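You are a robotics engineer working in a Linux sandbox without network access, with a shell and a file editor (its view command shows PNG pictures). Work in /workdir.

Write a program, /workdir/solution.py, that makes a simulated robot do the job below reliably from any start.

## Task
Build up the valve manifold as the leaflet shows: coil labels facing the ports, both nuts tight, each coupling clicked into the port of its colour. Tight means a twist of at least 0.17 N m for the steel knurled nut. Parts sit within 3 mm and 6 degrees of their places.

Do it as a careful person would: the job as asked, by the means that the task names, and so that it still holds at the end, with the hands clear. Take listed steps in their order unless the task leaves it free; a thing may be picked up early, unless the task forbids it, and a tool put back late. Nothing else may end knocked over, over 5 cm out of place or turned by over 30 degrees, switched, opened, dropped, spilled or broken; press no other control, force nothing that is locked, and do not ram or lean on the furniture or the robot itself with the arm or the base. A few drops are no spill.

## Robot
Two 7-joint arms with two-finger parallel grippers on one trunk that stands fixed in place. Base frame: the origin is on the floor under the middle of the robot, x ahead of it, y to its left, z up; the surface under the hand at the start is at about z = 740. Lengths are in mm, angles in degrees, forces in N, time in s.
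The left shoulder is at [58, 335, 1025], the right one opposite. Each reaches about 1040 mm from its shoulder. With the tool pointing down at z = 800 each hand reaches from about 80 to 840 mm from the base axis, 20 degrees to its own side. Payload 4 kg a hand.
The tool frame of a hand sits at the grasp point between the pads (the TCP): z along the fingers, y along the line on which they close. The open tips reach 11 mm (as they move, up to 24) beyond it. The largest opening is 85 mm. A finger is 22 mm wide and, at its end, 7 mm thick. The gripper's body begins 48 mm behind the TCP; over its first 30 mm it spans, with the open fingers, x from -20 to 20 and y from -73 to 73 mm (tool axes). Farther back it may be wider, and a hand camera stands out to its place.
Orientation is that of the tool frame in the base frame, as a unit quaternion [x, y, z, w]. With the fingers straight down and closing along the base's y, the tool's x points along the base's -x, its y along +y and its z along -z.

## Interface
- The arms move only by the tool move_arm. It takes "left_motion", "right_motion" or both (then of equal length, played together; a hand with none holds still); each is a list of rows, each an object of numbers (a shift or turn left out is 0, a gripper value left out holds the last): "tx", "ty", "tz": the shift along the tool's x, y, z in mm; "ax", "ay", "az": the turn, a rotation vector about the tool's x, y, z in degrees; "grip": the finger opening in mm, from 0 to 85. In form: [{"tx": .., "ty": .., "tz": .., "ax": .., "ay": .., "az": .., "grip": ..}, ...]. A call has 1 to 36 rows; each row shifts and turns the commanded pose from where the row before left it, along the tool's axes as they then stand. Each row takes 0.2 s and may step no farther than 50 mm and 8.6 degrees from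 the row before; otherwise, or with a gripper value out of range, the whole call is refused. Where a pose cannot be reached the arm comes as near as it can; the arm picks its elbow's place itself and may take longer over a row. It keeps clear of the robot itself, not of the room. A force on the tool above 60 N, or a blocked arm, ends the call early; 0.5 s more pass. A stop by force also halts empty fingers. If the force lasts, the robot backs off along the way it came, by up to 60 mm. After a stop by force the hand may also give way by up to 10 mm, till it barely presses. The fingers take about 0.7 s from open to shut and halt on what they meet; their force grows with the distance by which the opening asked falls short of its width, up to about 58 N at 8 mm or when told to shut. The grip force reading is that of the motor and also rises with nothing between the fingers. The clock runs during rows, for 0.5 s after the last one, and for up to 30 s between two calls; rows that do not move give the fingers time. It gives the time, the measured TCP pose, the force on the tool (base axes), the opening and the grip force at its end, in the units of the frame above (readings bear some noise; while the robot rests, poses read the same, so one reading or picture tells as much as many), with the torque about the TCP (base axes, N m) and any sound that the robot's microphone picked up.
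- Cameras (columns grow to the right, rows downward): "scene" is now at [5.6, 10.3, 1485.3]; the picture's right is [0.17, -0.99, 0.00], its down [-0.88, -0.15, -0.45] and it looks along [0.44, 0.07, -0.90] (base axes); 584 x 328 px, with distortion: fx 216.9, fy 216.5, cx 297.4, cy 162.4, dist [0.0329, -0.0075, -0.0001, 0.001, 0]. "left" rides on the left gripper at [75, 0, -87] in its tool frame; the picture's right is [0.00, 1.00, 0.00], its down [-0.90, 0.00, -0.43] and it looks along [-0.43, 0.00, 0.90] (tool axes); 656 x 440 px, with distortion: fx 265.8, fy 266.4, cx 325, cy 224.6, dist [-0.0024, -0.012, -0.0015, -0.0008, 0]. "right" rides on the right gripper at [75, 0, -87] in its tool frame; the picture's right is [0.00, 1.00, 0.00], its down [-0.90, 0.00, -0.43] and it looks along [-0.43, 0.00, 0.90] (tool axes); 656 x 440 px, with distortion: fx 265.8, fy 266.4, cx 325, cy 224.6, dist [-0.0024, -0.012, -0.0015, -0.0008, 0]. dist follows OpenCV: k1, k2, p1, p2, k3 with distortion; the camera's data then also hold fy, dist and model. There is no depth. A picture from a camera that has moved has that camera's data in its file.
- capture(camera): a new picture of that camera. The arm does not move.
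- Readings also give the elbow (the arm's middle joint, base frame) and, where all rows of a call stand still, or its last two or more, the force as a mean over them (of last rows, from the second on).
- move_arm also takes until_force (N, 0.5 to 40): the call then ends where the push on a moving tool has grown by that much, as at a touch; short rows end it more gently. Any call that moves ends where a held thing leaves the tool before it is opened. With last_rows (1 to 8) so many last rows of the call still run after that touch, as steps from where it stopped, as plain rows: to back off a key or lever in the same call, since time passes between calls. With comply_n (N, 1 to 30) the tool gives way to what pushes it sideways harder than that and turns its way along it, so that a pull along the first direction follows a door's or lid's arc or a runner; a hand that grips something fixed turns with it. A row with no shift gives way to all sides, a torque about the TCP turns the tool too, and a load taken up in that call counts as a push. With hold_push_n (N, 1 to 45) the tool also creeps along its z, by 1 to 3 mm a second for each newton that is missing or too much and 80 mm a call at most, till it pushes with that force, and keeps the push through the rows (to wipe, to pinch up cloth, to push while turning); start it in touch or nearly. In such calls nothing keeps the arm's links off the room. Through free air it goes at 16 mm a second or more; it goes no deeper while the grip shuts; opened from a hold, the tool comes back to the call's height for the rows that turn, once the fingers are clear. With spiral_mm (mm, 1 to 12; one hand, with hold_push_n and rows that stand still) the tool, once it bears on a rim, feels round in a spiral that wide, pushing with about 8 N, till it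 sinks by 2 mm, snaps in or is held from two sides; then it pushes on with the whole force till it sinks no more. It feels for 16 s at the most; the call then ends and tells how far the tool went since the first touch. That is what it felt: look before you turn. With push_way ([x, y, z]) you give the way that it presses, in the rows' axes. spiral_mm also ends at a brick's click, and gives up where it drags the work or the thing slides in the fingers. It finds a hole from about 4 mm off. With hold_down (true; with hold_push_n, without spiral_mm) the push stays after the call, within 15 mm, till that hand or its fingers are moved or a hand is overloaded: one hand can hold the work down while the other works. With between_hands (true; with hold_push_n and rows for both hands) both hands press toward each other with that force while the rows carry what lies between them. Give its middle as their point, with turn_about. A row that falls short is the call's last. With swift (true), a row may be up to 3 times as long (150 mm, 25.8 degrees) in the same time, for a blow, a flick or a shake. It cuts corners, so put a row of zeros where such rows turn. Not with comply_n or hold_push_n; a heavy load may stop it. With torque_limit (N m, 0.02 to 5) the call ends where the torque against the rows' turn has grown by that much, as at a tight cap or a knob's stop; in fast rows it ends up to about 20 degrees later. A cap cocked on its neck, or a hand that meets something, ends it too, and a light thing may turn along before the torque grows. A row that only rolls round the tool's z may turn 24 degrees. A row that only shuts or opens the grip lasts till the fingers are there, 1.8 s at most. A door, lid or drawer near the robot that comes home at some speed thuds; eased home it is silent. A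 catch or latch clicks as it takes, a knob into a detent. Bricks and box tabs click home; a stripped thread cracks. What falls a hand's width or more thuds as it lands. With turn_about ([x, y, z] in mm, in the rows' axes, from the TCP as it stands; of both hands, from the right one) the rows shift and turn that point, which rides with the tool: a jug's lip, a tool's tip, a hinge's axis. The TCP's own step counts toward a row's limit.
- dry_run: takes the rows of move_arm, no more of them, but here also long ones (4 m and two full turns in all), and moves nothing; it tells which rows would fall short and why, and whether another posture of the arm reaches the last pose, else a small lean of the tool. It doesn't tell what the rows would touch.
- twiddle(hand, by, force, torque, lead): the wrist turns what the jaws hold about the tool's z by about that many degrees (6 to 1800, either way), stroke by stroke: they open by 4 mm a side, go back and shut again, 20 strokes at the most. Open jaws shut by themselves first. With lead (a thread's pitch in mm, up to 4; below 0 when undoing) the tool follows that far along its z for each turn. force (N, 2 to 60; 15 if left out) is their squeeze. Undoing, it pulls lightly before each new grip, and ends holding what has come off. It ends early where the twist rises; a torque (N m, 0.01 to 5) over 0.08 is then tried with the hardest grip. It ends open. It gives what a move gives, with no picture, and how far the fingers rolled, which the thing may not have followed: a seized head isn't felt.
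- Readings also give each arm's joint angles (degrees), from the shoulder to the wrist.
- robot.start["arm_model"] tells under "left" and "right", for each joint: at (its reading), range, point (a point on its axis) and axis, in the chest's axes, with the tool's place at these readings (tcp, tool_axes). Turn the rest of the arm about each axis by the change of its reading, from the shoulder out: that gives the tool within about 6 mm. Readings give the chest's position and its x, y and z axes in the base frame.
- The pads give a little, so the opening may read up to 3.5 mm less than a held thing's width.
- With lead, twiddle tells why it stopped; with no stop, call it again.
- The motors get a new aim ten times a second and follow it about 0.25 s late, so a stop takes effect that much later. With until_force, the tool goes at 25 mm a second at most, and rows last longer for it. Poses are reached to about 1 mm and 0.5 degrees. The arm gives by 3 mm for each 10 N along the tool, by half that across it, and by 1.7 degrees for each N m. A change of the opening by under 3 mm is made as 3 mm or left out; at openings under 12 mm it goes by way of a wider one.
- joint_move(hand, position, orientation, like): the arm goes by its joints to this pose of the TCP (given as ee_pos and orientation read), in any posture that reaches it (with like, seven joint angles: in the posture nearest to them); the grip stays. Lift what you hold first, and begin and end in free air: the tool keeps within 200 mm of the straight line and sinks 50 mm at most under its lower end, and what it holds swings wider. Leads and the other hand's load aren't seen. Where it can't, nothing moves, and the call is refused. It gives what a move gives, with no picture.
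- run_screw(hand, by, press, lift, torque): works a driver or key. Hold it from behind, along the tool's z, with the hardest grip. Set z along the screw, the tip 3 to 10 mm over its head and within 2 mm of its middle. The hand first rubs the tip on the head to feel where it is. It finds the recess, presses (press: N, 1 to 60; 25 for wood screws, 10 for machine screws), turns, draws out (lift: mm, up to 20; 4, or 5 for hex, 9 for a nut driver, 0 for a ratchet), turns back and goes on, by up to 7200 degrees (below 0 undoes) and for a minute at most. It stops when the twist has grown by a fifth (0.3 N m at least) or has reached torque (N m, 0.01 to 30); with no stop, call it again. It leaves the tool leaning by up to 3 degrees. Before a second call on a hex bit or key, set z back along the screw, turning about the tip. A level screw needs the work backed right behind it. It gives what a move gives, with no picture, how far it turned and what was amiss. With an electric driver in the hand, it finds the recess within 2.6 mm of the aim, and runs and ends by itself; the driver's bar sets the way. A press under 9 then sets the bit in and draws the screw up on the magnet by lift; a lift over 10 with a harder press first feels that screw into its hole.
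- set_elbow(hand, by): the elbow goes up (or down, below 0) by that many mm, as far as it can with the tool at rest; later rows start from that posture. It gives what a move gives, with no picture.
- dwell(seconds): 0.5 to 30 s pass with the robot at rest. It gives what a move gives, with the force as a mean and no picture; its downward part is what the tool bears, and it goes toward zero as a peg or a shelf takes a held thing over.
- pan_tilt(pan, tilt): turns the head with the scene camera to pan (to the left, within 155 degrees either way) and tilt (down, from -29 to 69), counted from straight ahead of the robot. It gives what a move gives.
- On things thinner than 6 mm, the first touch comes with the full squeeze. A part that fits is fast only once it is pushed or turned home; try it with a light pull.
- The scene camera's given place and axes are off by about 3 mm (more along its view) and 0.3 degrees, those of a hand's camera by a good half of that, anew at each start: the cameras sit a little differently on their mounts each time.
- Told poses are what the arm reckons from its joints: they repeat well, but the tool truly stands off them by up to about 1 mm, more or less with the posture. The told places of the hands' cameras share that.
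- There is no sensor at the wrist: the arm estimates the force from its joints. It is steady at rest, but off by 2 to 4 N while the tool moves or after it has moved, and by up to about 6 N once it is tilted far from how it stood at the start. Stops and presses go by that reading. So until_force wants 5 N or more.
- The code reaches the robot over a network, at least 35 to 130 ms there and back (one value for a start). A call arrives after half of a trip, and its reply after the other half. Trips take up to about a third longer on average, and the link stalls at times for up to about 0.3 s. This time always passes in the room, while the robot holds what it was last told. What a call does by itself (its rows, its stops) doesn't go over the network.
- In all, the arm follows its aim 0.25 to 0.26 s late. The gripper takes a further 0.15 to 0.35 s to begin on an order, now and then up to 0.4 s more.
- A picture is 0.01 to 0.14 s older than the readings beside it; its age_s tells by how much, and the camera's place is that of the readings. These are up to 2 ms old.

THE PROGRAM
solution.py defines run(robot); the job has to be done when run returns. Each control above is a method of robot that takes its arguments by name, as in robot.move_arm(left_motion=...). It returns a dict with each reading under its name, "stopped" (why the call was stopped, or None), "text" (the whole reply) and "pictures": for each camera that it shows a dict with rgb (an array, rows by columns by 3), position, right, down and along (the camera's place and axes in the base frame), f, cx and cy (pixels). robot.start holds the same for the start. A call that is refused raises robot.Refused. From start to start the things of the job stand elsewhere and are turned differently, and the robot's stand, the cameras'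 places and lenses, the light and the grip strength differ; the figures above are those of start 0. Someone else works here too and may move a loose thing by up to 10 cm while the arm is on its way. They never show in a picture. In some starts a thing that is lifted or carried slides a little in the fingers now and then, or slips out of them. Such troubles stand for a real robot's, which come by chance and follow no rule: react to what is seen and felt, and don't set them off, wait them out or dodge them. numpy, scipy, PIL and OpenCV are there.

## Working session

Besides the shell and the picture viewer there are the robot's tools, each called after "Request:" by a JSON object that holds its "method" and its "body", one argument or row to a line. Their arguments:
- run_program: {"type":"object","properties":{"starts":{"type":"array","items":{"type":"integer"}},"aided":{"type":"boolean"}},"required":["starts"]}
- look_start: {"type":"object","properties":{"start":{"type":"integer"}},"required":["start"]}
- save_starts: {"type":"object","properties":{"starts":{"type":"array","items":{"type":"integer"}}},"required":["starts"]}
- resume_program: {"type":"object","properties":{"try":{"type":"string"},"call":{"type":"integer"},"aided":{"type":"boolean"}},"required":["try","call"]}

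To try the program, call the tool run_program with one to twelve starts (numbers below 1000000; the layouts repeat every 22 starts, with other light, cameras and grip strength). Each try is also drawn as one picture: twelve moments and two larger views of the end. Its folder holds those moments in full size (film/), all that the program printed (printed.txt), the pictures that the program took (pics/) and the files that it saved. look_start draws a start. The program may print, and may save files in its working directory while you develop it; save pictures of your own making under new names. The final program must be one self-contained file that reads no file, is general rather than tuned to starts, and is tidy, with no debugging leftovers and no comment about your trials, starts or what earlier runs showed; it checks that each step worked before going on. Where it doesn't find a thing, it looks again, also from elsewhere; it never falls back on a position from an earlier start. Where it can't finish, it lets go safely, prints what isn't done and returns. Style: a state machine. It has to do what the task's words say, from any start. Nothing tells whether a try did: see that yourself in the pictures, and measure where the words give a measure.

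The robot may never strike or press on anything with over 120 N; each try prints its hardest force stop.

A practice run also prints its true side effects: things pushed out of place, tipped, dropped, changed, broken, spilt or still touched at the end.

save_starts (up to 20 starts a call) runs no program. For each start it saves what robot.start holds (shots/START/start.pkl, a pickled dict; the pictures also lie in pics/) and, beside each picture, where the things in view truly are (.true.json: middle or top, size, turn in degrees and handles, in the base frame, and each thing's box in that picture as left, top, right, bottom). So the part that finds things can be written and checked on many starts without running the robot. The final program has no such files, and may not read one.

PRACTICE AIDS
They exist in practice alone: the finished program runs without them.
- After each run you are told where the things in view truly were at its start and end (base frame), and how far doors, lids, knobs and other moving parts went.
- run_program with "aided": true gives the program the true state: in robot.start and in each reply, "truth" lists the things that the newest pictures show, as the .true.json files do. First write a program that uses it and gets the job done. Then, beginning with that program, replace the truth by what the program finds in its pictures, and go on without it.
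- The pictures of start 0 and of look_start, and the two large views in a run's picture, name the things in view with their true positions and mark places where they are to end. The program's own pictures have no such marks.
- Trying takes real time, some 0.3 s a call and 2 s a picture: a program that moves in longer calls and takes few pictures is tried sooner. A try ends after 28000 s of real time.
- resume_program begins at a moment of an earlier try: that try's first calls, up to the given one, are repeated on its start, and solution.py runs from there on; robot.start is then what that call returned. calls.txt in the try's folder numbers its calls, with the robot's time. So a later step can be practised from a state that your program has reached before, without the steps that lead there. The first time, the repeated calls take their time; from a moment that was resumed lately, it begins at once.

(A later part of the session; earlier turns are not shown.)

View /workdir/view/a.png

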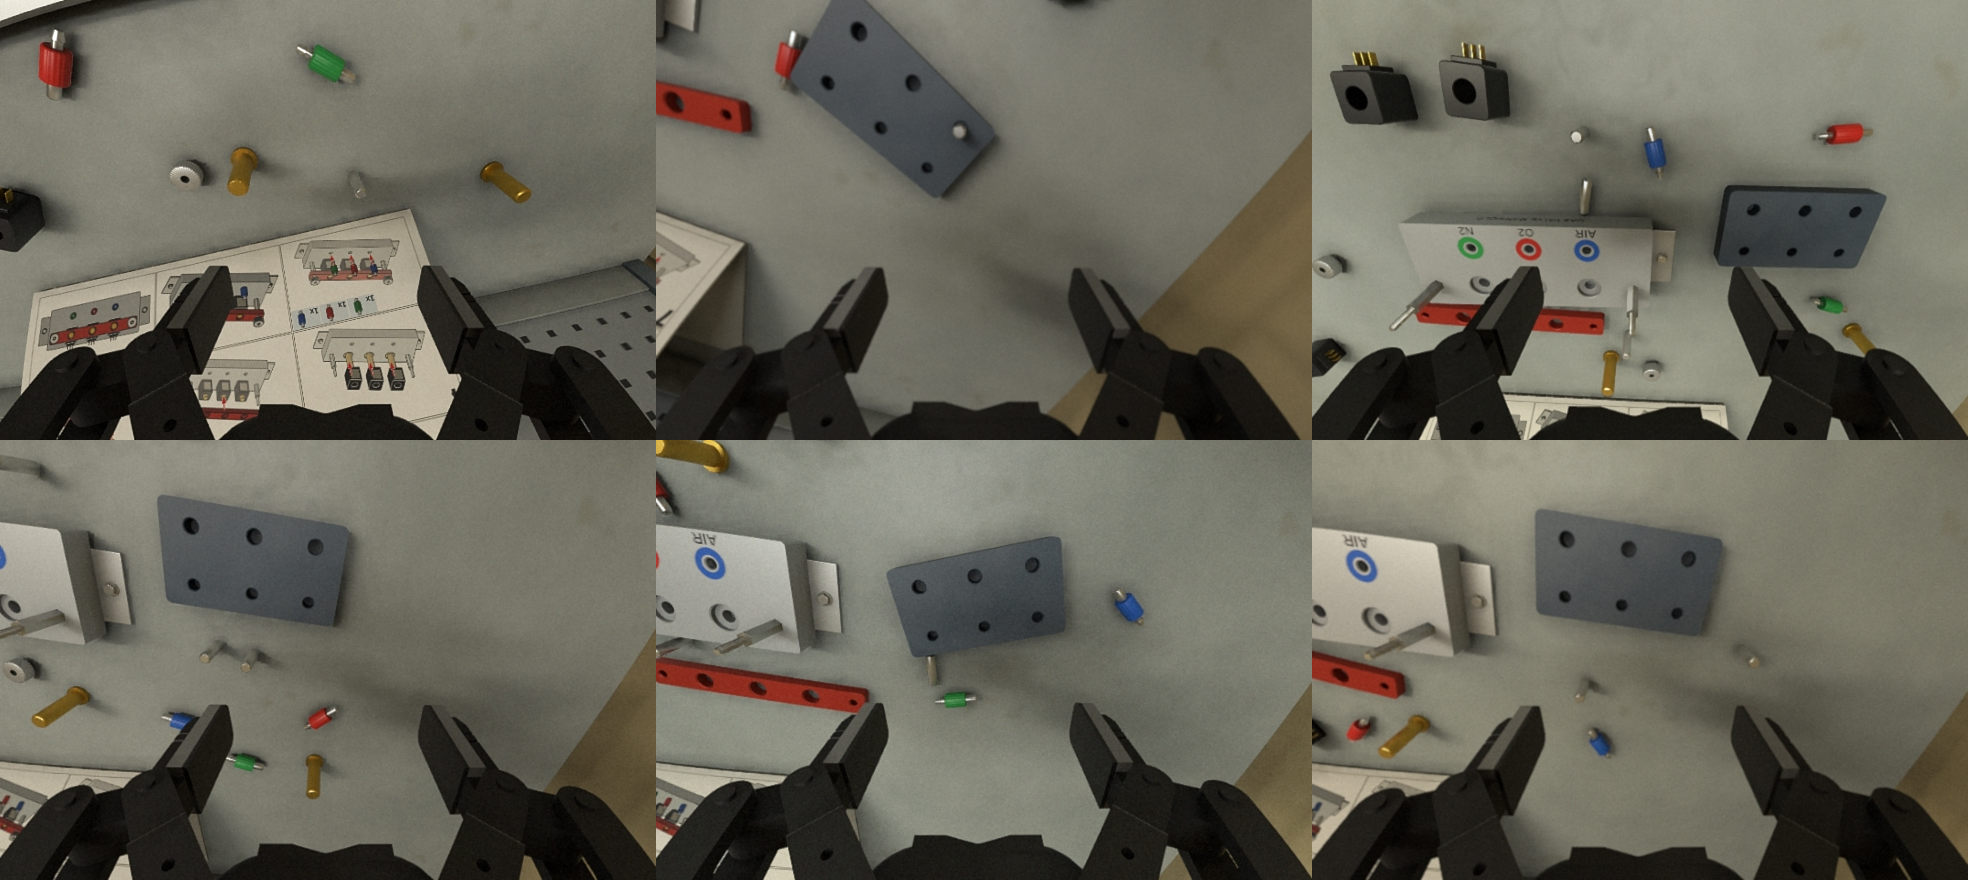

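```bash
cd /workdir && wc -l src/*.py dev/*.py && cat src/00_head.py src/10_geometry.py src/20_gripper.py
```

```text
   11 src/00_head.py
  202 src/10_geometry.py
   39 src/20_gripper.py
   96 src/30_parts.py
   77 src/40_vision.py
  208 src/50_arm.py
  117 src/55_travel.py
    6 dev/calls.py
   78 dev/core.py
   20 dev/fake.py
   30 dev/logger.py
   11 dev/mont.py
   10 dev/pm.py
    8 dev/t_k.py
   41 dev/t_l.py
   32 dev/t_m.py
   30 dev/t_p.py
   33 dev/u.py
   42 dev/x0.py
   28 dev/x1.py
   10 dev/x2.py
    8 dev/x3.py
 1137 total
"""Builds up the valve manifold: plungers, core tubes, coils, clamp bar, nuts, couplings."""
from dataclasses import dataclass
from functools import cached_property, lru_cache
from itertools import permutations, product

import cv2
import numpy as np
from numpy.linalg import norm
from scipy.spatial import ConvexHull
from scipy.spatial.transform import Rotation

# ---------------------------------------------------------------- geometry
# Poses are 4 x 4 matrices; lengths are in mm, angles in degrees.

X, Y, Z = np.eye(3)


def shift(x=0.0, y=0.0, z=0.0):
    pose = np.eye(4)
    pose[:3, 3] = x, y, z
    return pose


def turn(rotvec):
    pose = np.eye(4)
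    pose[:3, :3] = cv2.Rodrigues(np.radians(np.asarray(rotvec, float)))[0]
    return pose


def twist(step):
    """The pose of a shift (first three numbers) and a rotation vector (last three)."""
    return shift(*step[:3]) @ turn(step[3:])


def rotvec(pose):
    return Rotation.from_matrix(pose[:3, :3]).as_rotvec(degrees=True)


def inverse(pose):
    back = np.eye(4)
    back[:3, :3] = pose[:3, :3].T
    back[:3, 3] = -pose[:3, 3] @ pose[:3, :3]
    return back


def apply(pose, points):
    return np.asarray(points) @ pose[:3, :3].T + pose[:3, 3]


def unit(vectors):
    return vectors / (norm(vectors, axis=-1, keepdims=True) + 1e-12)


def angle(a, b):
    return np.degrees(np.arccos(np.clip(unit(a) @ unit(b), -1, 1)))


def heading(vector):
    return np.degrees(np.arctan2(vector[1], vector[0]))


def wrap(degrees):
    return (degrees + 180) % 360 - 180


def gap(a, b):
    """The distance and the angle between two poses."""
    return norm(a[:3, 3] - b[:3, 3]), norm(rotvec(inverse(a) @ b))


def grid(*axes):
    return np.stack(np.meshgrid(*axes, indexing="ij"), -1).reshape(-1, len(axes)).astype(float)


def between(a, b, spacing):
    """Evenly spread points strictly between a and b."""
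    count = max(1, int(round(norm(np.subtract(b, a)) / spacing)))
    return np.add(a, np.outer((np.arange(count) + 0.5) / count, np.subtract(b, a)))


class Shape:
    """A rigid thing: convex pieces for collision and occlusion, and the lines that a camera sees of it."""

    def __init__(self, spacing=2.0):
        self.spacing = spacing
        self.corners = []                     # per piece
        self.planes = np.zeros((0, 4))        # outward, piece after piece
        self.first_plane = []
        self.skin = np.zeros((0, 3))          # points along the edges of the pieces
        self.lines = np.zeros((0, 4, 3))      # point, tangent and the normals of the two faces that meet there
        self.barrels = np.zeros((0, 4))       # point on an axis along z, radius

    def prism(self, low, high):
        """Adds the convex piece between two polygons with matching corners."""
        low, high = np.asarray(low, float), np.asarray(high, float)
        self.corners.append(np.vstack([low, high]))
        self.first_plane.append(len(self.planes))
        self.planes = np.vstack([self.planes, np.unique(ConvexHull(self.corners[-1]).equations.round(5), axis=0)])
        sides = [*zip(low, high), *zip(low, np.roll(low, 1, 0)), *zip(high, np.roll(high, 1, 0))]
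        self.skin = np.vstack([self.skin, low, high] + [between(a, b, 2 * self.spacing) for a, b in sides
                                                        if norm(a - b) > 2 * self.spacing])
        self.middle = (self.skin.min(0) + self.skin.max(0)) / 2
        self.extent = self.skin.max(0) - self.middle
        self.reach = norm(self.skin - self.middle, axis=1).max()
        return self

    def block(self, xs, ys, zs):
        ring = [(xs[0], ys[0]), (xs[1], ys[0]), (xs[1], ys[1]), (xs[0], ys[1])]
        return self.prism(*[[(x, y, z) for x, y in ring] for z in zs])

    def outline(self, radius, at, half):
        """Points and outward normals round a rectangle with rounded corners; half is its straight part."""
        count = 4 * max(2, int(round(np.pi * radius / 2 / self.spacing)))
        turns = (np.arange(count) + 0.5) * 2 * np.pi / count
        normals = np.stack([np.cos(turns), np.sin(turns), 0 * turns], 1)
        points = radius * normals + np.sign(normals) * (*half, 0)
        for out, along in ((X, Y), (-X, Y), (Y, X), (-Y, X)):
            length = along[:2] @ half
            if length:
                side = between(-length * along, length * along, self.spacing) + out * (abs(out[:2] @ half) + radius)
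                points, normals = np.vstack([points, side]), np.vstack([normals, np.tile(out, (len(side), 1))])
        return points + (*at, 0), normals

    def add_lines(self, points, tangents, one_face, other_face):
        self.lines = np.vstack([self.lines, np.stack(np.broadcast_arrays(points, tangents, one_face, other_face), 1)])

    def circle(self, radius, z, at=(0, 0), facing=1):
        """Adds a hole's rim or a printed ring on a face that looks up (1) or down (-1)."""
        points, normals = self.outline(radius, at, (0, 0))
        self.add_lines(points + z * Z, np.cross(Z, normals), facing * Z, facing * Z)
        return self

    def post(self, radius, zs, at=(0, 0), half=(0, 0), bevel=0.0, rims=(-1, 1)):
        """Adds a cylinder along z or, with half, a box with rounded upright edges."""
        turns = (np.arange(12) + 0.5) * np.pi / 6
        ways = np.stack([np.cos(turns), np.sin(turns), 0 * turns], 1)
        ring = radius * ways + np.sign(ways) * (*half, 0) + (*at, 0)
        self.prism(ring + zs[0] * Z, ring + zs[1] * Z)
        points, normals = self.outline(radius - bevel, at, half)
        for facing in rims:
            self.add_lines(points + (zs[facing > 0] - facing * bevel) * Z, np.cross(Z, normals), facing * Z, normals)
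        for axis in np.unique(grid([-1, 1], [-1, 1]) * half + at, axis=0):
            along = between((*axis, zs[0] + 2 * bevel), (*axis, zs[1] - 2 * bevel), self.spacing)
            self.barrels = np.vstack([self.barrels, np.c_[along, np.full(len(along), radius)]])
        return self

    def distance(self, points):
        """How far the points lie outside the shape (a little less near its corners)."""
        heights = points @ self.planes[:, :3].T + self.planes[:, 3]
        return np.maximum.reduceat(heights, self.first_plane, axis=1).min(1)

    def hides(self, points, eye, grow):
        """Which points the shape, grown by so many mm, hides from the eye."""
        start = self.planes[:, :3] @ eye + self.planes[:, 3] - grow
        rate = (points - eye) @ self.planes[:, :3].T + 1e-9
        hit = -start / rate
        enter = np.maximum.reduceat(np.where(rate < 0, hit, 0), self.first_plane, axis=1)
        leave = np.minimum.reduceat(np.where(rate > 0, hit, 1), self.first_plane, axis=1)
        return (enter < leave).any(1)

    def contour(self, eye):
        """The points and tangents of the lines seen from the eye."""
        points, tangents, one_face, other_face = self.lines.transpose(1, 0, 2)
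        front = np.maximum(((eye - points) * one_face).sum(1), ((eye - points) * other_face).sum(1)) > 0
        axis, radius = self.barrels[:, :3], self.barrels[:, 3:]
        toward = (eye - axis) * (1, 1, 0)
        near = radius / (norm(toward, axis=1, keepdims=True) + 1e-9)
        side = np.cross(Z, unit(toward)) * radius * np.sqrt(np.maximum(0, 1 - near ** 2))
        middle, outside = axis + unit(toward) * radius * near, near[:, 0] < 1
        points = np.vstack([points[front], (middle + side)[outside], (middle - side)[outside]])
        tangents = np.vstack([tangents[front], np.tile(Z, (2 * outside.sum(), 1))])
        shown = ~self.hides(points, eye, -0.5)
        return points[shown], tangents[shown]


class Body:
    """A shape at a pose."""

    def __init__(self, shape, pose):
        self.shape, self.pose = shape, pose

    @property
    def middle(self):
        return apply(self.pose, self.shape.middle)

    @property
    def lowest(self):
        return (self.shape.skin @ self.pose[2, :3]).min() + self.pose[2, 3]

    def distance(self, points):
        return self.shape.distance(apply(inverse(self.pose), points))

    def hides(self, points, eye, grow=1.0):
        rays, off = unit(points - eye), self.middle - eye
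        close = off @ off - (rays @ off) ** 2 < (self.shape.reach + grow) ** 2
        if close.any():
            back = inverse(self.pose)
            close[close] = self.shape.hides(apply(back, points[close]), apply(back, eye), grow)
        return close

    def clearance(self, others, enough=15.0):
        """The distance to the nearest of the other bodies, up to enough."""
        least = enough
        for other in others:
            if norm(other.middle - self.middle) < self.shape.reach + other.shape.reach + least:
                for a, b in ((self, other), (other, self)):
                    points = apply(inverse(b.pose) @ a.pose, a.shape.skin)
                    points = points[(np.abs(points - b.shape.middle) < b.shape.extent + least).all(1)]
                    if len(points):
                        least = min(least, b.shape.distance(points).min())
        return least


# ---------------------------------------------------------------- the gripper

DOWN = turn(180 * Y)                                                  # fingers straight down
MOUNT = shift(75, 0, -87.3) @ turn(-25.37 * Y) @ turn(90 * Z)         # a hand's camera, as drawn
PAD_HALF_WIDTH = 11.0
OPEN = 85.0


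def tip_reach(opening):
    """How far the finger tips stand beyond the TCP; their links swing them forward as they shut."""
    return 10.6 + np.sqrt(57.5 ** 2 - (opening / 2 - 5.5) ** 2) - 44.0


@lru_cache(maxsize=None)
def gripper_shape(opening):
    tip, inner = tip_reach(opening), opening / 2
    shape = Shape(spacing=2.5)
    for side in (-1, 1):
        for width, profile in (
                (PAD_HALF_WIDTH, [(inner, tip), (inner + 7, tip), (inner + 7, tip - 37), (inner, tip - 37)]),
                (10, [(inner + 7, tip - 6), (inner + 11.5, tip - 6), (inner + 14, tip - 37), (inner + 7, tip - 37)]),
                (20, [(inner, tip - 36), (inner + 14, tip - 35), (inner + 31, tip - 42), (67, tip - 85), (67, -96),
                      (4, -96)])):
            shape.prism(*[[(x, side * y, z) for y, z in profile] for x in (-width, width)])
    shape.spacing = 5.0
    shape.block((-20, 20), (-30, 30), (-96, -48)).post(41, (-310, -92), rims=())
    shape.block((-54, -30), (-19, 19), (-120, -77)).block((58, 104), (-16, 16), (-125, -77))
    return shape.block((38, 93), (-50, 50), (-160, -130))


@lru_cache(maxsize=None)
def finger_shape(opening):
    """The part of the gripper that its own camera sees."""
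    shape = Shape(spacing=5.0)
    for corners in gripper_shape(opening).corners[:7]:
        shape.prism(*np.split(corners, 2))
    return shape
```

```bash
cd /workdir && cat src/30_parts.py src/40_vision.py
```

```text
# ---------------------------------------------------------------- the things on the bench
# A part's frame has its origin in the middle of its foot and z up, as the part is fitted.
# The manifold's frame has its origin on top of the block, in the middle seat, and x from the ports to the seats.

BLOCK_HEIGHT = 30.0
STATIONS = (54.0, 0.0, -54.0)       # y of the seats and ports
PORT_X = -44.0
STUDS = (98.0, -98.0)
PORT_COLOURS = ("green", "red", "blue")
ROUND = tuple(range(0, 360, 20))


@dataclass(eq=False)
class Kind:
    name: str
    shape: Shape
    colour: str
    count: int
    spins: tuple                    # turns about z that leave it the same
    tumbles: tuple = ()             # rotation vectors of the ways it can lie besides upright
    widths: tuple = ()              # (axis, width) across which it can be gripped
    grip_height: float = 0.0
    finger_floor: float = 0.0       # the fingers stay above this height of the upright part
    lead_in: float = 0.0            # how far above its place it first meets the assembly

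    @cached_property
    def rests(self):
        """Its poses at rest on the plane z = 0, upright first."""
        poses = [np.eye(4)]
        for tumble in self.tumbles:
            pose = turn(tumble) @ shift(*-self.shape.middle)
            poses.append(shift(z=-apply(pose, self.shape.lines[:, 0])[:, 2].min()) @ pose)
        return poses


def block_shape():
    shape = Shape(2.5).post(3, (-BLOCK_HEIGHT, 0), at=(-22, 0), half=(43, 112), rims=(1,))
    for y in STATIONS:
        shape.circle(11.85, 0, (PORT_X, y)).circle(6.6, 0, (PORT_X, y)).circle(12.4, 0, (0, y))
    return shape.block((-53, 9), (-141, 141), (-BLOCK_HEIGHT, -25)).block((-29, -15), (-135, 135), (-25, -20))


def coil_shape():
    shape = Shape().post(4.4, (0, 36), half=(11.6, 13.6), bevel=0.3).circle(7.75, 36).circle(7.75, 0, facing=-1)
    return shape.post(1, (8, 28), at=(0, 19), half=(9, 2)).block((-8, 8), (22, 31), (15, 21))


def bar_shape():
    shape = Shape(2.5).post(5, (0, 12), half=(105, 8), bevel=0.3)
    for x in STATIONS:
        shape.circle(8.6, 12, (x, 0))
    for x in STUDS:
        shape.circle(4.1, 12, (x, 0))
    return shape


def leaflet_shape():
    """The leaflet on its stand, from the middle of its lower edge; it leans back along x."""
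    shape = Shape(6.0).prism(*[[(0, y, 0), (148, y, 264), (195, y, 0)] for y in (-211, 211)])
    corners = np.array([(0, -211, 2), (0, 211, 2), (148, 211, 264), (148, -211, 264)])
    for a, b in zip(corners, np.roll(corners, 1, 0)):
        shape.add_lines(between(a, b, 6.0), unit(b - a), Z - 2 * X, Z - 2 * X)
    return shape


BLOCK = block_shape()
STUD = Shape(2.5).post(5.4, (0, 34.5)).post(3, (34.5, 58), bevel=0.3, rims=(1,))
LEAFLET = leaflet_shape()
HOLDER_POCKETS = grid((-48, 0, 48), (-22, 22), (5,))
COIL_PINS = grid((-6, 0, 6), (25, 28), (18,))

HOLDER = Kind("parts holder", Shape(3.0).post(6, (0, 18), half=(66, 34), bevel=0.3), "slate", 1, (0, 180))
PLUNGER = Kind("plunger", Shape().post(4.9, (0, 36), bevel=0.4), "steel", 3, ROUND,
               tumbles=(90 * Y,), widths=((Y, 10),), grip_height=20, finger_floor=16, lead_in=14)
TUBE = Kind("core tube", Shape().post(10.9, (0, 5), bevel=0.3).post(7.3, (5, 50), bevel=0.6, rims=(1,)), "brass", 3, ROUND,
            tumbles=(94.6 * Y, 180 * Y), widths=((Y, 14.7),), grip_height=31, finger_floor=23, lead_in=27)
COIL = Kind("coil", coil_shape(), "black", 3, (0,),
            tumbles=(90 * X, 90 * Y), widths=((X, 32), (Z, 36)), grip_height=18, finger_floor=20, lead_in=45)
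BAR = Kind("clamp bar", bar_shape(), "red", 1, (0, 180),
           tumbles=(90 * X,), widths=((Y, 26),), grip_height=6, finger_floor=2, lead_in=22)
NUT = Kind("nut", Shape().post(11.7, (5.5, 17), bevel=0.3).post(7, (0, 5.5), rims=(-1,)).circle(3, 17).circle(3, 0, facing=-1),
           "steel", 2, ROUND, tumbles=(90 * Y, 180 * Y), widths=((Y, 23.2),), grip_height=10, finger_floor=2.5, lead_in=4)
COUPLING_SHAPE = Shape(1.5).post(4, (0, 12), bevel=0.4, rims=(-1,)).post(8, (12, 33.5), bevel=0.3)
COUPLING_SHAPE.post(3, (33.5, 45), bevel=0.3, rims=(1,))
COUPLINGS = [Kind(f"{colour} coupling", COUPLING_SHAPE, colour, 1, ROUND,
                  tumbles=(90 * Y,), widths=((Y, 16),), grip_height=20, finger_floor=13, lead_in=6.5)
             for colour in PORT_COLOURS]
KINDS = (HOLDER, BAR, COIL, TUBE, *COUPLINGS, NUT, PLUNGER)         # the plainest to see first


class Thing(Body):
    def __init__(self, kind, pose):
        super().__init__(kind.shape, pose)
        self.kind = kind


# ---------------------------------------------------------------- pictures and model fitting

class View:
    """A picture of a hand's camera, with the pose of the hand that took it."""

    def __init__(self, picture, camera, tool, opening):
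        self.camera, self.tool, self.rgb = camera, tool, np.ascontiguousarray(picture["rgb"], np.uint8)
        self.focal = np.array([picture["f"], picture.get("fy", picture["f"])])
        self.centre = np.array([picture["cx"], picture["cy"]])
        self.lens = np.asarray(picture.get("dist", np.zeros(5)), float)
        self.size = np.array(self.rgb.shape[1::-1])
        self.fingers = Body(finger_shape(round(opening)), tool)

    @property
    def pose(self):
        return self.tool @ self.camera.mount

    @property
    def eye(self):
        return self.pose[:3, 3]

    def project(self, points, pose=None):
        local = apply(inverse(self.pose if pose is None else pose), points)
        depth = np.maximum(local[..., 2], 1e-3)
        x, y = np.clip(local[..., 0] / depth, -1.7, 1.7), np.clip(local[..., 1] / depth, -1.3, 1.3)
        k1, k2, p1, p2, k3 = self.lens
        r2 = x * x + y * y
        bend = 1 + r2 * (k1 + r2 * (k2 + r2 * k3))
        return np.stack([x * bend + 2 * p1 * x * y + p2 * (r2 + 2 * x * x),
                         y * bend + 2 * p2 * x * y + p1 * (r2 + 2 * y * y)], -1) * self.focal + self.centre

    def within(self, pixels, border=3):
        return ((pixels > border) & (pixels < self.size - 1 - border)).all(-1)

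    def unhidden(self, points, others, grow=1.0):
        """Which points are in the picture, and behind neither the fingers nor the other bodies."""
        seen = self.within(self.project(points))
        eye = self.eye
        for body in (self.fingers, *others):
            if seen.any():
                seen[seen] = ~body.hides(points[seen], eye, grow)
        return seen

    def contour(self, body, others=()):
        """The body's visible lines: points in its own frame, their pixels and the normals there."""
        local, tangents = body.shape.contour(apply(inverse(body.pose), self.eye))
        seen = self.unhidden(apply(body.pose, local), others)
        local, tangents = local[seen], tangents[seen]
        pixels = self.project(apply(body.pose, local))
        along = unit(self.project(apply(body.pose, local + 0.2 * tangents)) - pixels)
        return local, pixels, along[:, ::-1] * (1, -1)

    def edge_profiles(self, pixels, normals, reach):
        """The strength of edges across each normal, at offsets of up to reach pixels."""
        offsets = np.arange(-reach - 0.5, reach + 0.6, 0.5)
        spots = (pixels[:, None, None] + normals[:, None, None] * offsets[:, None]
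                 + (normals[:, ::-1] * (1, -1))[:, None, None] * np.array([-1.5, 0, 1.5])[:, None, None])
        spots = spots.reshape(len(pixels), -1, 2).astype(np.float32)
        values = cv2.remap(self.smooth, spots, None, cv2.INTER_LINEAR, borderMode=cv2.BORDER_REPLICATE)
        values = values.reshape(len(pixels), 3, len(offsets), 3).mean(1)
        return offsets[1:-1], norm(values[:, 2:] - values[:, :-2], axis=2) / np.sqrt(3)

    @cached_property
    def smooth(self):
        return cv2.GaussianBlur(self.rgb.astype(np.float32), (0, 0), 0.8)

    def nearest_edges(self, pixels, normals, reach):
        """For each contour point, the offset of the edge that goes best with it, and a weight."""
        offsets, strength = self.edge_profiles(pixels, normals, reach)
        before, here, after = strength[:, :-2], strength[:, 1:-1], strength[:, 2:]
        merit = (here >= before) * (here > after) * np.sqrt(here) * np.exp(-(offsets[1:-1] / reach) ** 2)
        pick = np.arange(len(pixels)), merit.argmax(1)
        bend = np.minimum(before[pick] - 2 * here[pick] + after[pick], -1e-6)
        found = offsets[1:-1][pick[1]] + np.clip(0.25 * (before[pick] - after[pick]) / bend, -0.25, 0.25)
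        return found, (merit[pick] > 0) * here[pick] ** 2 / (here[pick] ** 2 + 3.0 ** 2)
```

```bash
cd /workdir && cat src/50_arm.py src/55_travel.py
```

```text
# ---------------------------------------------------------------- the arms

ROW_KEYS = ("tx", "ty", "tz", "ax", "ay", "az")
ROW_TURN = 8.2
MOST_ROWS = 36
MOST_STRAIN = 4.5


class Hitch(Exception):
    """A step did not go as planned."""


def lean_and_spin(pose):
    """A tool's orientation as a spin about the vertical followed by a lean (a level rotation vector)."""
    lean = unit(np.cross(-Z, pose[:3, 2])) * angle(-Z, pose[:3, 2])
    return lean, heading((turn(-lean) @ pose @ DOWN)[:3, 0])


def tool_pose(position, lean, spin):
    return shift(*position) @ turn(lean) @ turn(spin * Z) @ DOWN


def straight(start, goal, step):
    """Poses along the straight way from start to goal, each at most one row from the last."""
    move, rotation = goal[:3, 3] - start[:3, 3], rotvec(inverse(start) @ goal)
    count = int(max(1, np.ceil(norm(move) / step), np.ceil(norm(rotation) / ROW_TURN)))
    return [shift(*move * k / count) @ start @ turn(rotation * k / count) for k in range(1, count + 1)]


class Kinematics:
    """Foresees an arm's postures. With all joints at zero it stands straight up; they twist and bend by turns."""

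    SWIVELS = np.radians([0, -12, 12, -25, 25, -40, 40])[:, None]

    def __init__(self, model, chest):
        self.chest = chest
        self.at, self.limits, self.points, self.axes = (np.array(model[key], float)
                                                        for key in ("at", "range", "point", "axis"))
        self.tool = shift(*model["tcp"])
        self.tool[:3, :3] = Rotation.from_matrix(np.transpose(model["tool_axes"])).as_matrix()
        self.shoulder = apply(chest, self.points[1])
        self.upper, self.fore, self.hand = norm(np.diff([*self.points[[1, 3, 5]], model["tcp"]], axis=0), axis=1)
        self.upright, rates, _ = self.forward(np.zeros(7))
        self.signs = np.sign(rates[3:].sum(0))
        self.lane = [-np.inf, np.inf]         # the range of y that elbow, wrist and tool keep to

    def forward(self, joints):
        """The tool's pose, its rates of change with the joints, and the places of elbow, wrist and tool."""
        frame, points, axes = self.chest, [], []
        for point, axis, change in zip(self.points, self.axes, joints - self.at):
            points.append(apply(frame, point))
            axes.append(frame[:3, :3] @ axis)
            link = turn(axis * change)
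            link[:3, 3] = point - link[:3, :3] @ point
            frame = frame @ link
        tool = frame @ self.tool
        rates = np.vstack([np.radians(np.cross(axes, tool[:3, 3] - points)).T, np.transpose(axes)])
        return tool, rates, np.array([points[3], points[5], tool[:3, 3]])

    def stray(self, points):
        """How far the points lie outside the arm's lane."""
        return np.maximum(self.lane[0] - points[..., 1], points[..., 1] - self.lane[1])

    def follow(self, joints, poses):
        """The joints after these poses, each reached with the least joint motion; None if the arm would bind."""
        tool, rates, places = self.forward(joints)
        leeway = np.maximum(0, self.stray(places) + 3)
        margin = np.array([4, 4, 4, 10, 4, 3, 4])
        low, high = np.minimum(self.limits[:, 0] + margin, joints - 1), np.maximum(self.limits[:, 1] - margin, joints + 1)
        for pose in poses:
            before = joints
            for _ in range(3):
                error = np.r_[pose[:3, 3] - tool[:3, 3], rotvec(pose @ inverse(tool))]
                if norm(error) < 0.5:
                    break
                joints = joints + rates.T @ np.linalg.solve(rates @ rates.T + 1e-4 * np.eye(6), error)
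                tool, rates, places = self.forward(joints)
            if (joints < low).any() or (joints > high).any() or np.abs(joints - before).max() > 22:
                return None
            if places[0, 2] < self.shoulder[2] or (self.stray(places) > leeway).any():
                return None
        return joints

    def strain(self, joints):
        """How awkward postures are: near a joint's end, stretched, with a straight wrist or a swung elbow."""
        spare = np.minimum(joints - self.limits[:, 0], self.limits[:, 1] - joints)
        bends = np.abs(joints[..., 1::2])
        return ((np.maximum(0, (22, 20, 22, 12, 22, 14, 20) - spare) ** 2).sum(-1) / 40
                + (np.maximum(0, (12, 32, 30) - bends) ** 2).sum(-1) / 70 + (joints[..., 2] / 75) ** 2)

    def wrist(self, pose):
        """Where the wrist is, from the shoulder."""
        return pose[:3, 3] - self.hand * pose[:3, 2] - self.shoulder

    def posture(self, pose):
        """The strain and the joints of the easiest posture with the elbow up; the strain is inf out of reach."""
        wrist = self.wrist(pose)
        span, out = norm(wrist), unit(wrist)
        astray = self.stray(np.array([pose[:3, 3], self.shoulder + wrist])).max() > -12
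        if astray or not 260 < span < self.upper + self.fore - 5:
            return np.inf, None
        along = (self.upper ** 2 + span ** 2 - self.fore ** 2) / (2 * span)
        up = unit(Z - out * out[2])
        bulge = up * np.cos(self.SWIVELS) + np.cross(out, up) * np.sin(self.SWIVELS)
        elbow = along * out + np.sqrt(self.upper ** 2 - along ** 2) * bulge
        hinge = np.cross(bulge, out)
        upper, fore = (np.stack([np.cross(hinge, z), hinge, z], -1) for z in (unit(elbow), unit(wrist - elbow)))
        hand = fore.transpose(0, 2, 1) @ pose[:3, :3] @ self.upright[:3, :3].T
        joints = np.c_[twist_bend_twist(upper), [angle(elbow[0], wrist - elbow[0])] * len(elbow), twist_bend_twist(hand)]
        flipped = joints * (1, 1, 1, 1, 1, -1, 1) + (0, 0, 0, 0, 180, 0, 180)
        joints = wrap(np.vstack([joints, flipped]) * self.signs)
        strain = self.strain(joints) + np.tile(np.maximum(0, self.stray(self.shoulder + elbow) + 30), 2) ** 2 / 60
        return strain.min(), joints[strain.argmin()]


def twist_bend_twist(frames):
    return np.degrees([np.arctan2(frames[:, 1, 2], frames[:, 0, 2]), np.arccos(np.clip(frames[:, 2, 2], -1, 1)),
                       np.arctan2(frames[:, 2, 1], -frames[:, 2, 0])]).T


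class Link:
    """The robot, and its newest readings."""

    def __init__(self, robot):
        self.robot, self.readings = robot, dict(robot.start)

    def call(self, control, **arguments):
        try:
            reply = getattr(self.robot, control)(**arguments)
        except self.robot.Refused as refusal:
            raise Hitch(f"{control} was refused: {refusal}") from None
        self.readings.update(reply)
        return reply


class Arm:
    def __init__(self, link, name):
        self.link, self.name = link, name
        chest = shift(*link.readings["chest position"])
        chest[:3, :3] = np.transpose(link.readings["chest axes"])
        self.kinematics = Kinematics(link.readings["arm_model"][name], chest)
        self.side = np.sign(self.kinematics.shoulder[1])
        self.mount = MOUNT            # the camera's pose on the hand, refined by calibration
        self.aim = self.pose          # where the rows given so far have sent the tool

    def reading(self, what):
        return np.array(self.link.readings[f"{self.name}_{what}"], float)

    @property
    def pose(self):
        pose = shift(*self.reading("ee_pos"))
        pose[:3, :3] = Rotation.from_quat(self.reading("orientation")).as_matrix()
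        return pose

    @property
    def joints(self):
        return self.reading("joint angles")

    @property
    def opening(self):
        return float(np.clip(self.reading("opening"), 0, OPEN + 1))

    def play(self, rows, **options):
        return self.link.call("move_arm", **{f"{self.name}_motion": rows}, **options)

    def follow(self, poses, grip=None, **options):
        """Sends the tool through the poses; returns why it was stopped, or None."""
        rows = []
        for pose in poses:
            step, self.aim = inverse(self.aim) @ pose, pose
            rows.append(dict(zip(ROW_KEYS, np.r_[step[:3, 3], rotvec(step)].round(4).tolist())))
        if grip is not None:
            rows[0]["grip"] = float(grip)
        for first in range(0, len(rows), MOST_ROWS):
            stopped = self.play(rows[first:first + MOST_ROWS], **options)["stopped"]
            if stopped:
                self.aim = self.pose
                return stopped
        return None

    def glide(self, poses, **options):
        """Moves through free air and comes to rest. The joints stick a little, so a small miss is only half believed."""
        stopped = self.follow(poses + poses[-1:], **options)
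        if stopped:
            raise Hitch(f"the {self.name} hand was stopped: {stopped}")
        miss = inverse(self.aim) @ self.pose
        miss = np.r_[miss[:3, 3], rotvec(miss)]
        self.aim = self.aim @ twist(miss * (0.5 if norm(miss) < 2 else 1))

    def move(self, goal, step=25.0, **options):
        self.glide(straight(self.aim, goal, step), **options)

    def swing(self, goal, joints):
        """Goes by the joints, into the given posture."""
        reply = self.link.call("joint_move", hand=self.name, position=goal[:3, 3].tolist(), like=joints.tolist(),
                               orientation=Rotation.from_matrix(goal[:3, :3]).as_quat().tolist())
        self.aim = self.pose
        if reply["stopped"]:
            raise Hitch(f"the {self.name} hand was stopped: {reply['stopped']}")

    def grip(self, opening):
        self.play([{"grip": float(np.clip(opening, 0, OPEN))}])

    def look(self):
        picture = self.link.call("capture", camera=self.name)["pictures"][self.name]
        return View(picture, self, self.pose, self.opening)


# ---------------------------------------------------------------- getting about

class Pilot:
    """Takes a hand from place to place, clear of what is on the bench, while the other one waits aside."""

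    HEADROOM = 20.0

    def __init__(self, arms, bench):
        self.arms, self.bench = arms, bench
        self.mark_lanes()

    def mark_lanes(self):
        """Keeps each arm off the other's berth, and the left one off the wall."""
        for arm in self.arms:
            arm.kinematics.lane = [-340, self.bench.wall - 90] if arm.side > 0 else [-850, 140]

    def berth(self, arm):
        """Where the hand waits."""
        place = (420, 350) if arm.side > 0 else (380, -590)
        return tool_pose((*place, self.bench.height + 270), 0 * Z, 150 * arm.side)

    def park(self, arm):
        if gap(arm.pose, self.berth(arm))[0] > 20:
            self.cross(arm, self.berth(arm))

    def travel(self, arm, goal, load=None, grip=None):
        """Brings the tool to the goal; load is what it holds, as a body in the tool's frame."""
        for other in self.arms:
            if other is not arm:
                self.park(other)
        self.cross(arm, goal, load, grip)
        if max(gap(arm.pose, goal)) > 2.5:
            arm.move(goal)
        if max(gap(arm.pose, goal)) > 4:
            raise Hitch(f"the {arm.name} hand falls short of its goal")

    def is_clear(self, arm, poses, load=None, margin=HEADROOM):
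        carried = [Body(gripper_shape(OPEN if arm.opening > 55 else 55), np.eye(4)), Body(gripper_shape(10), np.eye(4))]
        obstacles = self.bench.obstacles()
        for pose, body in product(poses, carried + [load] * bool(load)):
            moved = Body(body.shape, pose @ body.pose)
            if moved.lowest < self.bench.height + margin or moved.clearance(obstacles, margin) < margin:
                return False
        return True

    def cross(self, arm, goal, load=None, grip=None):
        strain, posture = arm.kinematics.posture(goal)
        if posture is None:
            raise Hitch(f"the {arm.name} hand can't reach its goal")
        for route in self.routes(arm, goal, load):
            joints = arm.kinematics.follow(arm.joints, route)
            if joints is not None and arm.kinematics.strain(joints) < strain + 1:
                return arm.glide(route, grip=grip)
        return self.change_posture(arm, goal, posture, load, grip)

    def routes(self, arm, goal, load):
        """Ways up, across and down, no higher than need be: the hand spinning the short way, then the long way."""
        (lean, spin), (end_lean, end_spin) = lean_and_spin(arm.aim), lean_and_spin(goal)
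        start, across = arm.aim[:3, 3] * (1, 1, 0), (goal[:3, 3] - arm.aim[:3, 3]) * (1, 1, 0)
        short = wrap(end_spin - spin)
        for swing in (short, short - 360 * np.sign(short)):
            count = int(max(norm(across) / (35 if load else 45), (abs(swing) + norm(end_lean - lean)) / ROW_TURN)) + 1
            for height in max(arm.aim[2, 3], goal[2, 3]) + np.arange(0, 140, 20):
                level = [tool_pose(start + k * across + height * Z, lean + k * (end_lean - lean), spin + k * swing)
                         for k in np.linspace(0, 1, count + 1)]
                if self.is_clear(arm, level[1:-1], load):
                    yield straight(arm.aim, level[0], 30) + level[1:] + level[-1:] + straight(level[-1], goal, 30)
                    break

    def climb(self, arm, joints, pose):
        """The way up from a pose, drawing a stretched arm in, and the joints at its top."""
        way = [pose]
        while pose[2, 3] < self.bench.height + 230:
            wrist = arm.kinematics.wrist(pose)
            pose = shift(*20 * Z - unit(wrist * (1, 1, 0)) * 10 * (norm(wrist) > 680)) @ pose
            higher = arm.kinematics.follow(joints, [pose])
            if higher is None:
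                break
            joints = higher
            way.append(pose)
        return way, joints

    def change_posture(self, arm, goal, posture, load, grip):
        """Goes up, swings by the joints (past a pose near the shoulder if need be) and comes down."""
        up, first = self.climb(arm, arm.joints, arm.aim)
        down, last = self.climb(arm, posture, goal)
        near = tool_pose((440, 220 * arm.side, self.bench.height + 270), 0 * Z, 160 * arm.side)
        arm.glide(up, grip=grip)
        sweep, _, places = map(np.array, zip(*map(arm.kinematics.forward, np.linspace(first, last, 25))))
        sag, stray = sweep[[0, -1], 2, 3].min() - sweep[:, 2, 3].min(), arm.kinematics.stray(places).max(1)
        if sag > 40 or stray.max() > max(0, stray[0] + 3) or not self.is_clear(arm, sweep, load):
            arm.swing(near, arm.kinematics.posture(near)[1])
        arm.swing(down[-1], last)
        arm.glide(down[::-1])

    def vantage(self, arm, point, distance):
        """The least leaning pose from which the arm's camera sees the point past its fingers, or None."""
        bearing = heading(point - arm.kinematics.shoulder)
        for lean in (0, 15, 30, 45):
            facing = tool_pose(point, apply(turn(bearing * Z), -lean * Y), bearing + 30 * arm.side)
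            pose = facing @ shift(*-MOUNT[:3, 3] - distance * unit(Z - 0.27 * X))
            if arm.kinematics.posture(pose)[0] < 1.5 and self.is_clear(arm, [pose]):
                return pose
        return None

    def look_over(self, points, distance=255.0):
        """Pictures of the points, each taken by the arm on its side."""
        views = []
        for arm in self.arms:
            poses = [self.vantage(arm, point, distance) for point in points if (point[1] > 0) == (arm.side > 0)]
            poses = [pose for pose in poses if pose is not None]
            while poses:
                self.travel(arm, poses.pop(np.argmin([gap(arm.aim, pose)[0] for pose in poses])), grip=OPEN)
                views.append(arm.look())
        return views
```

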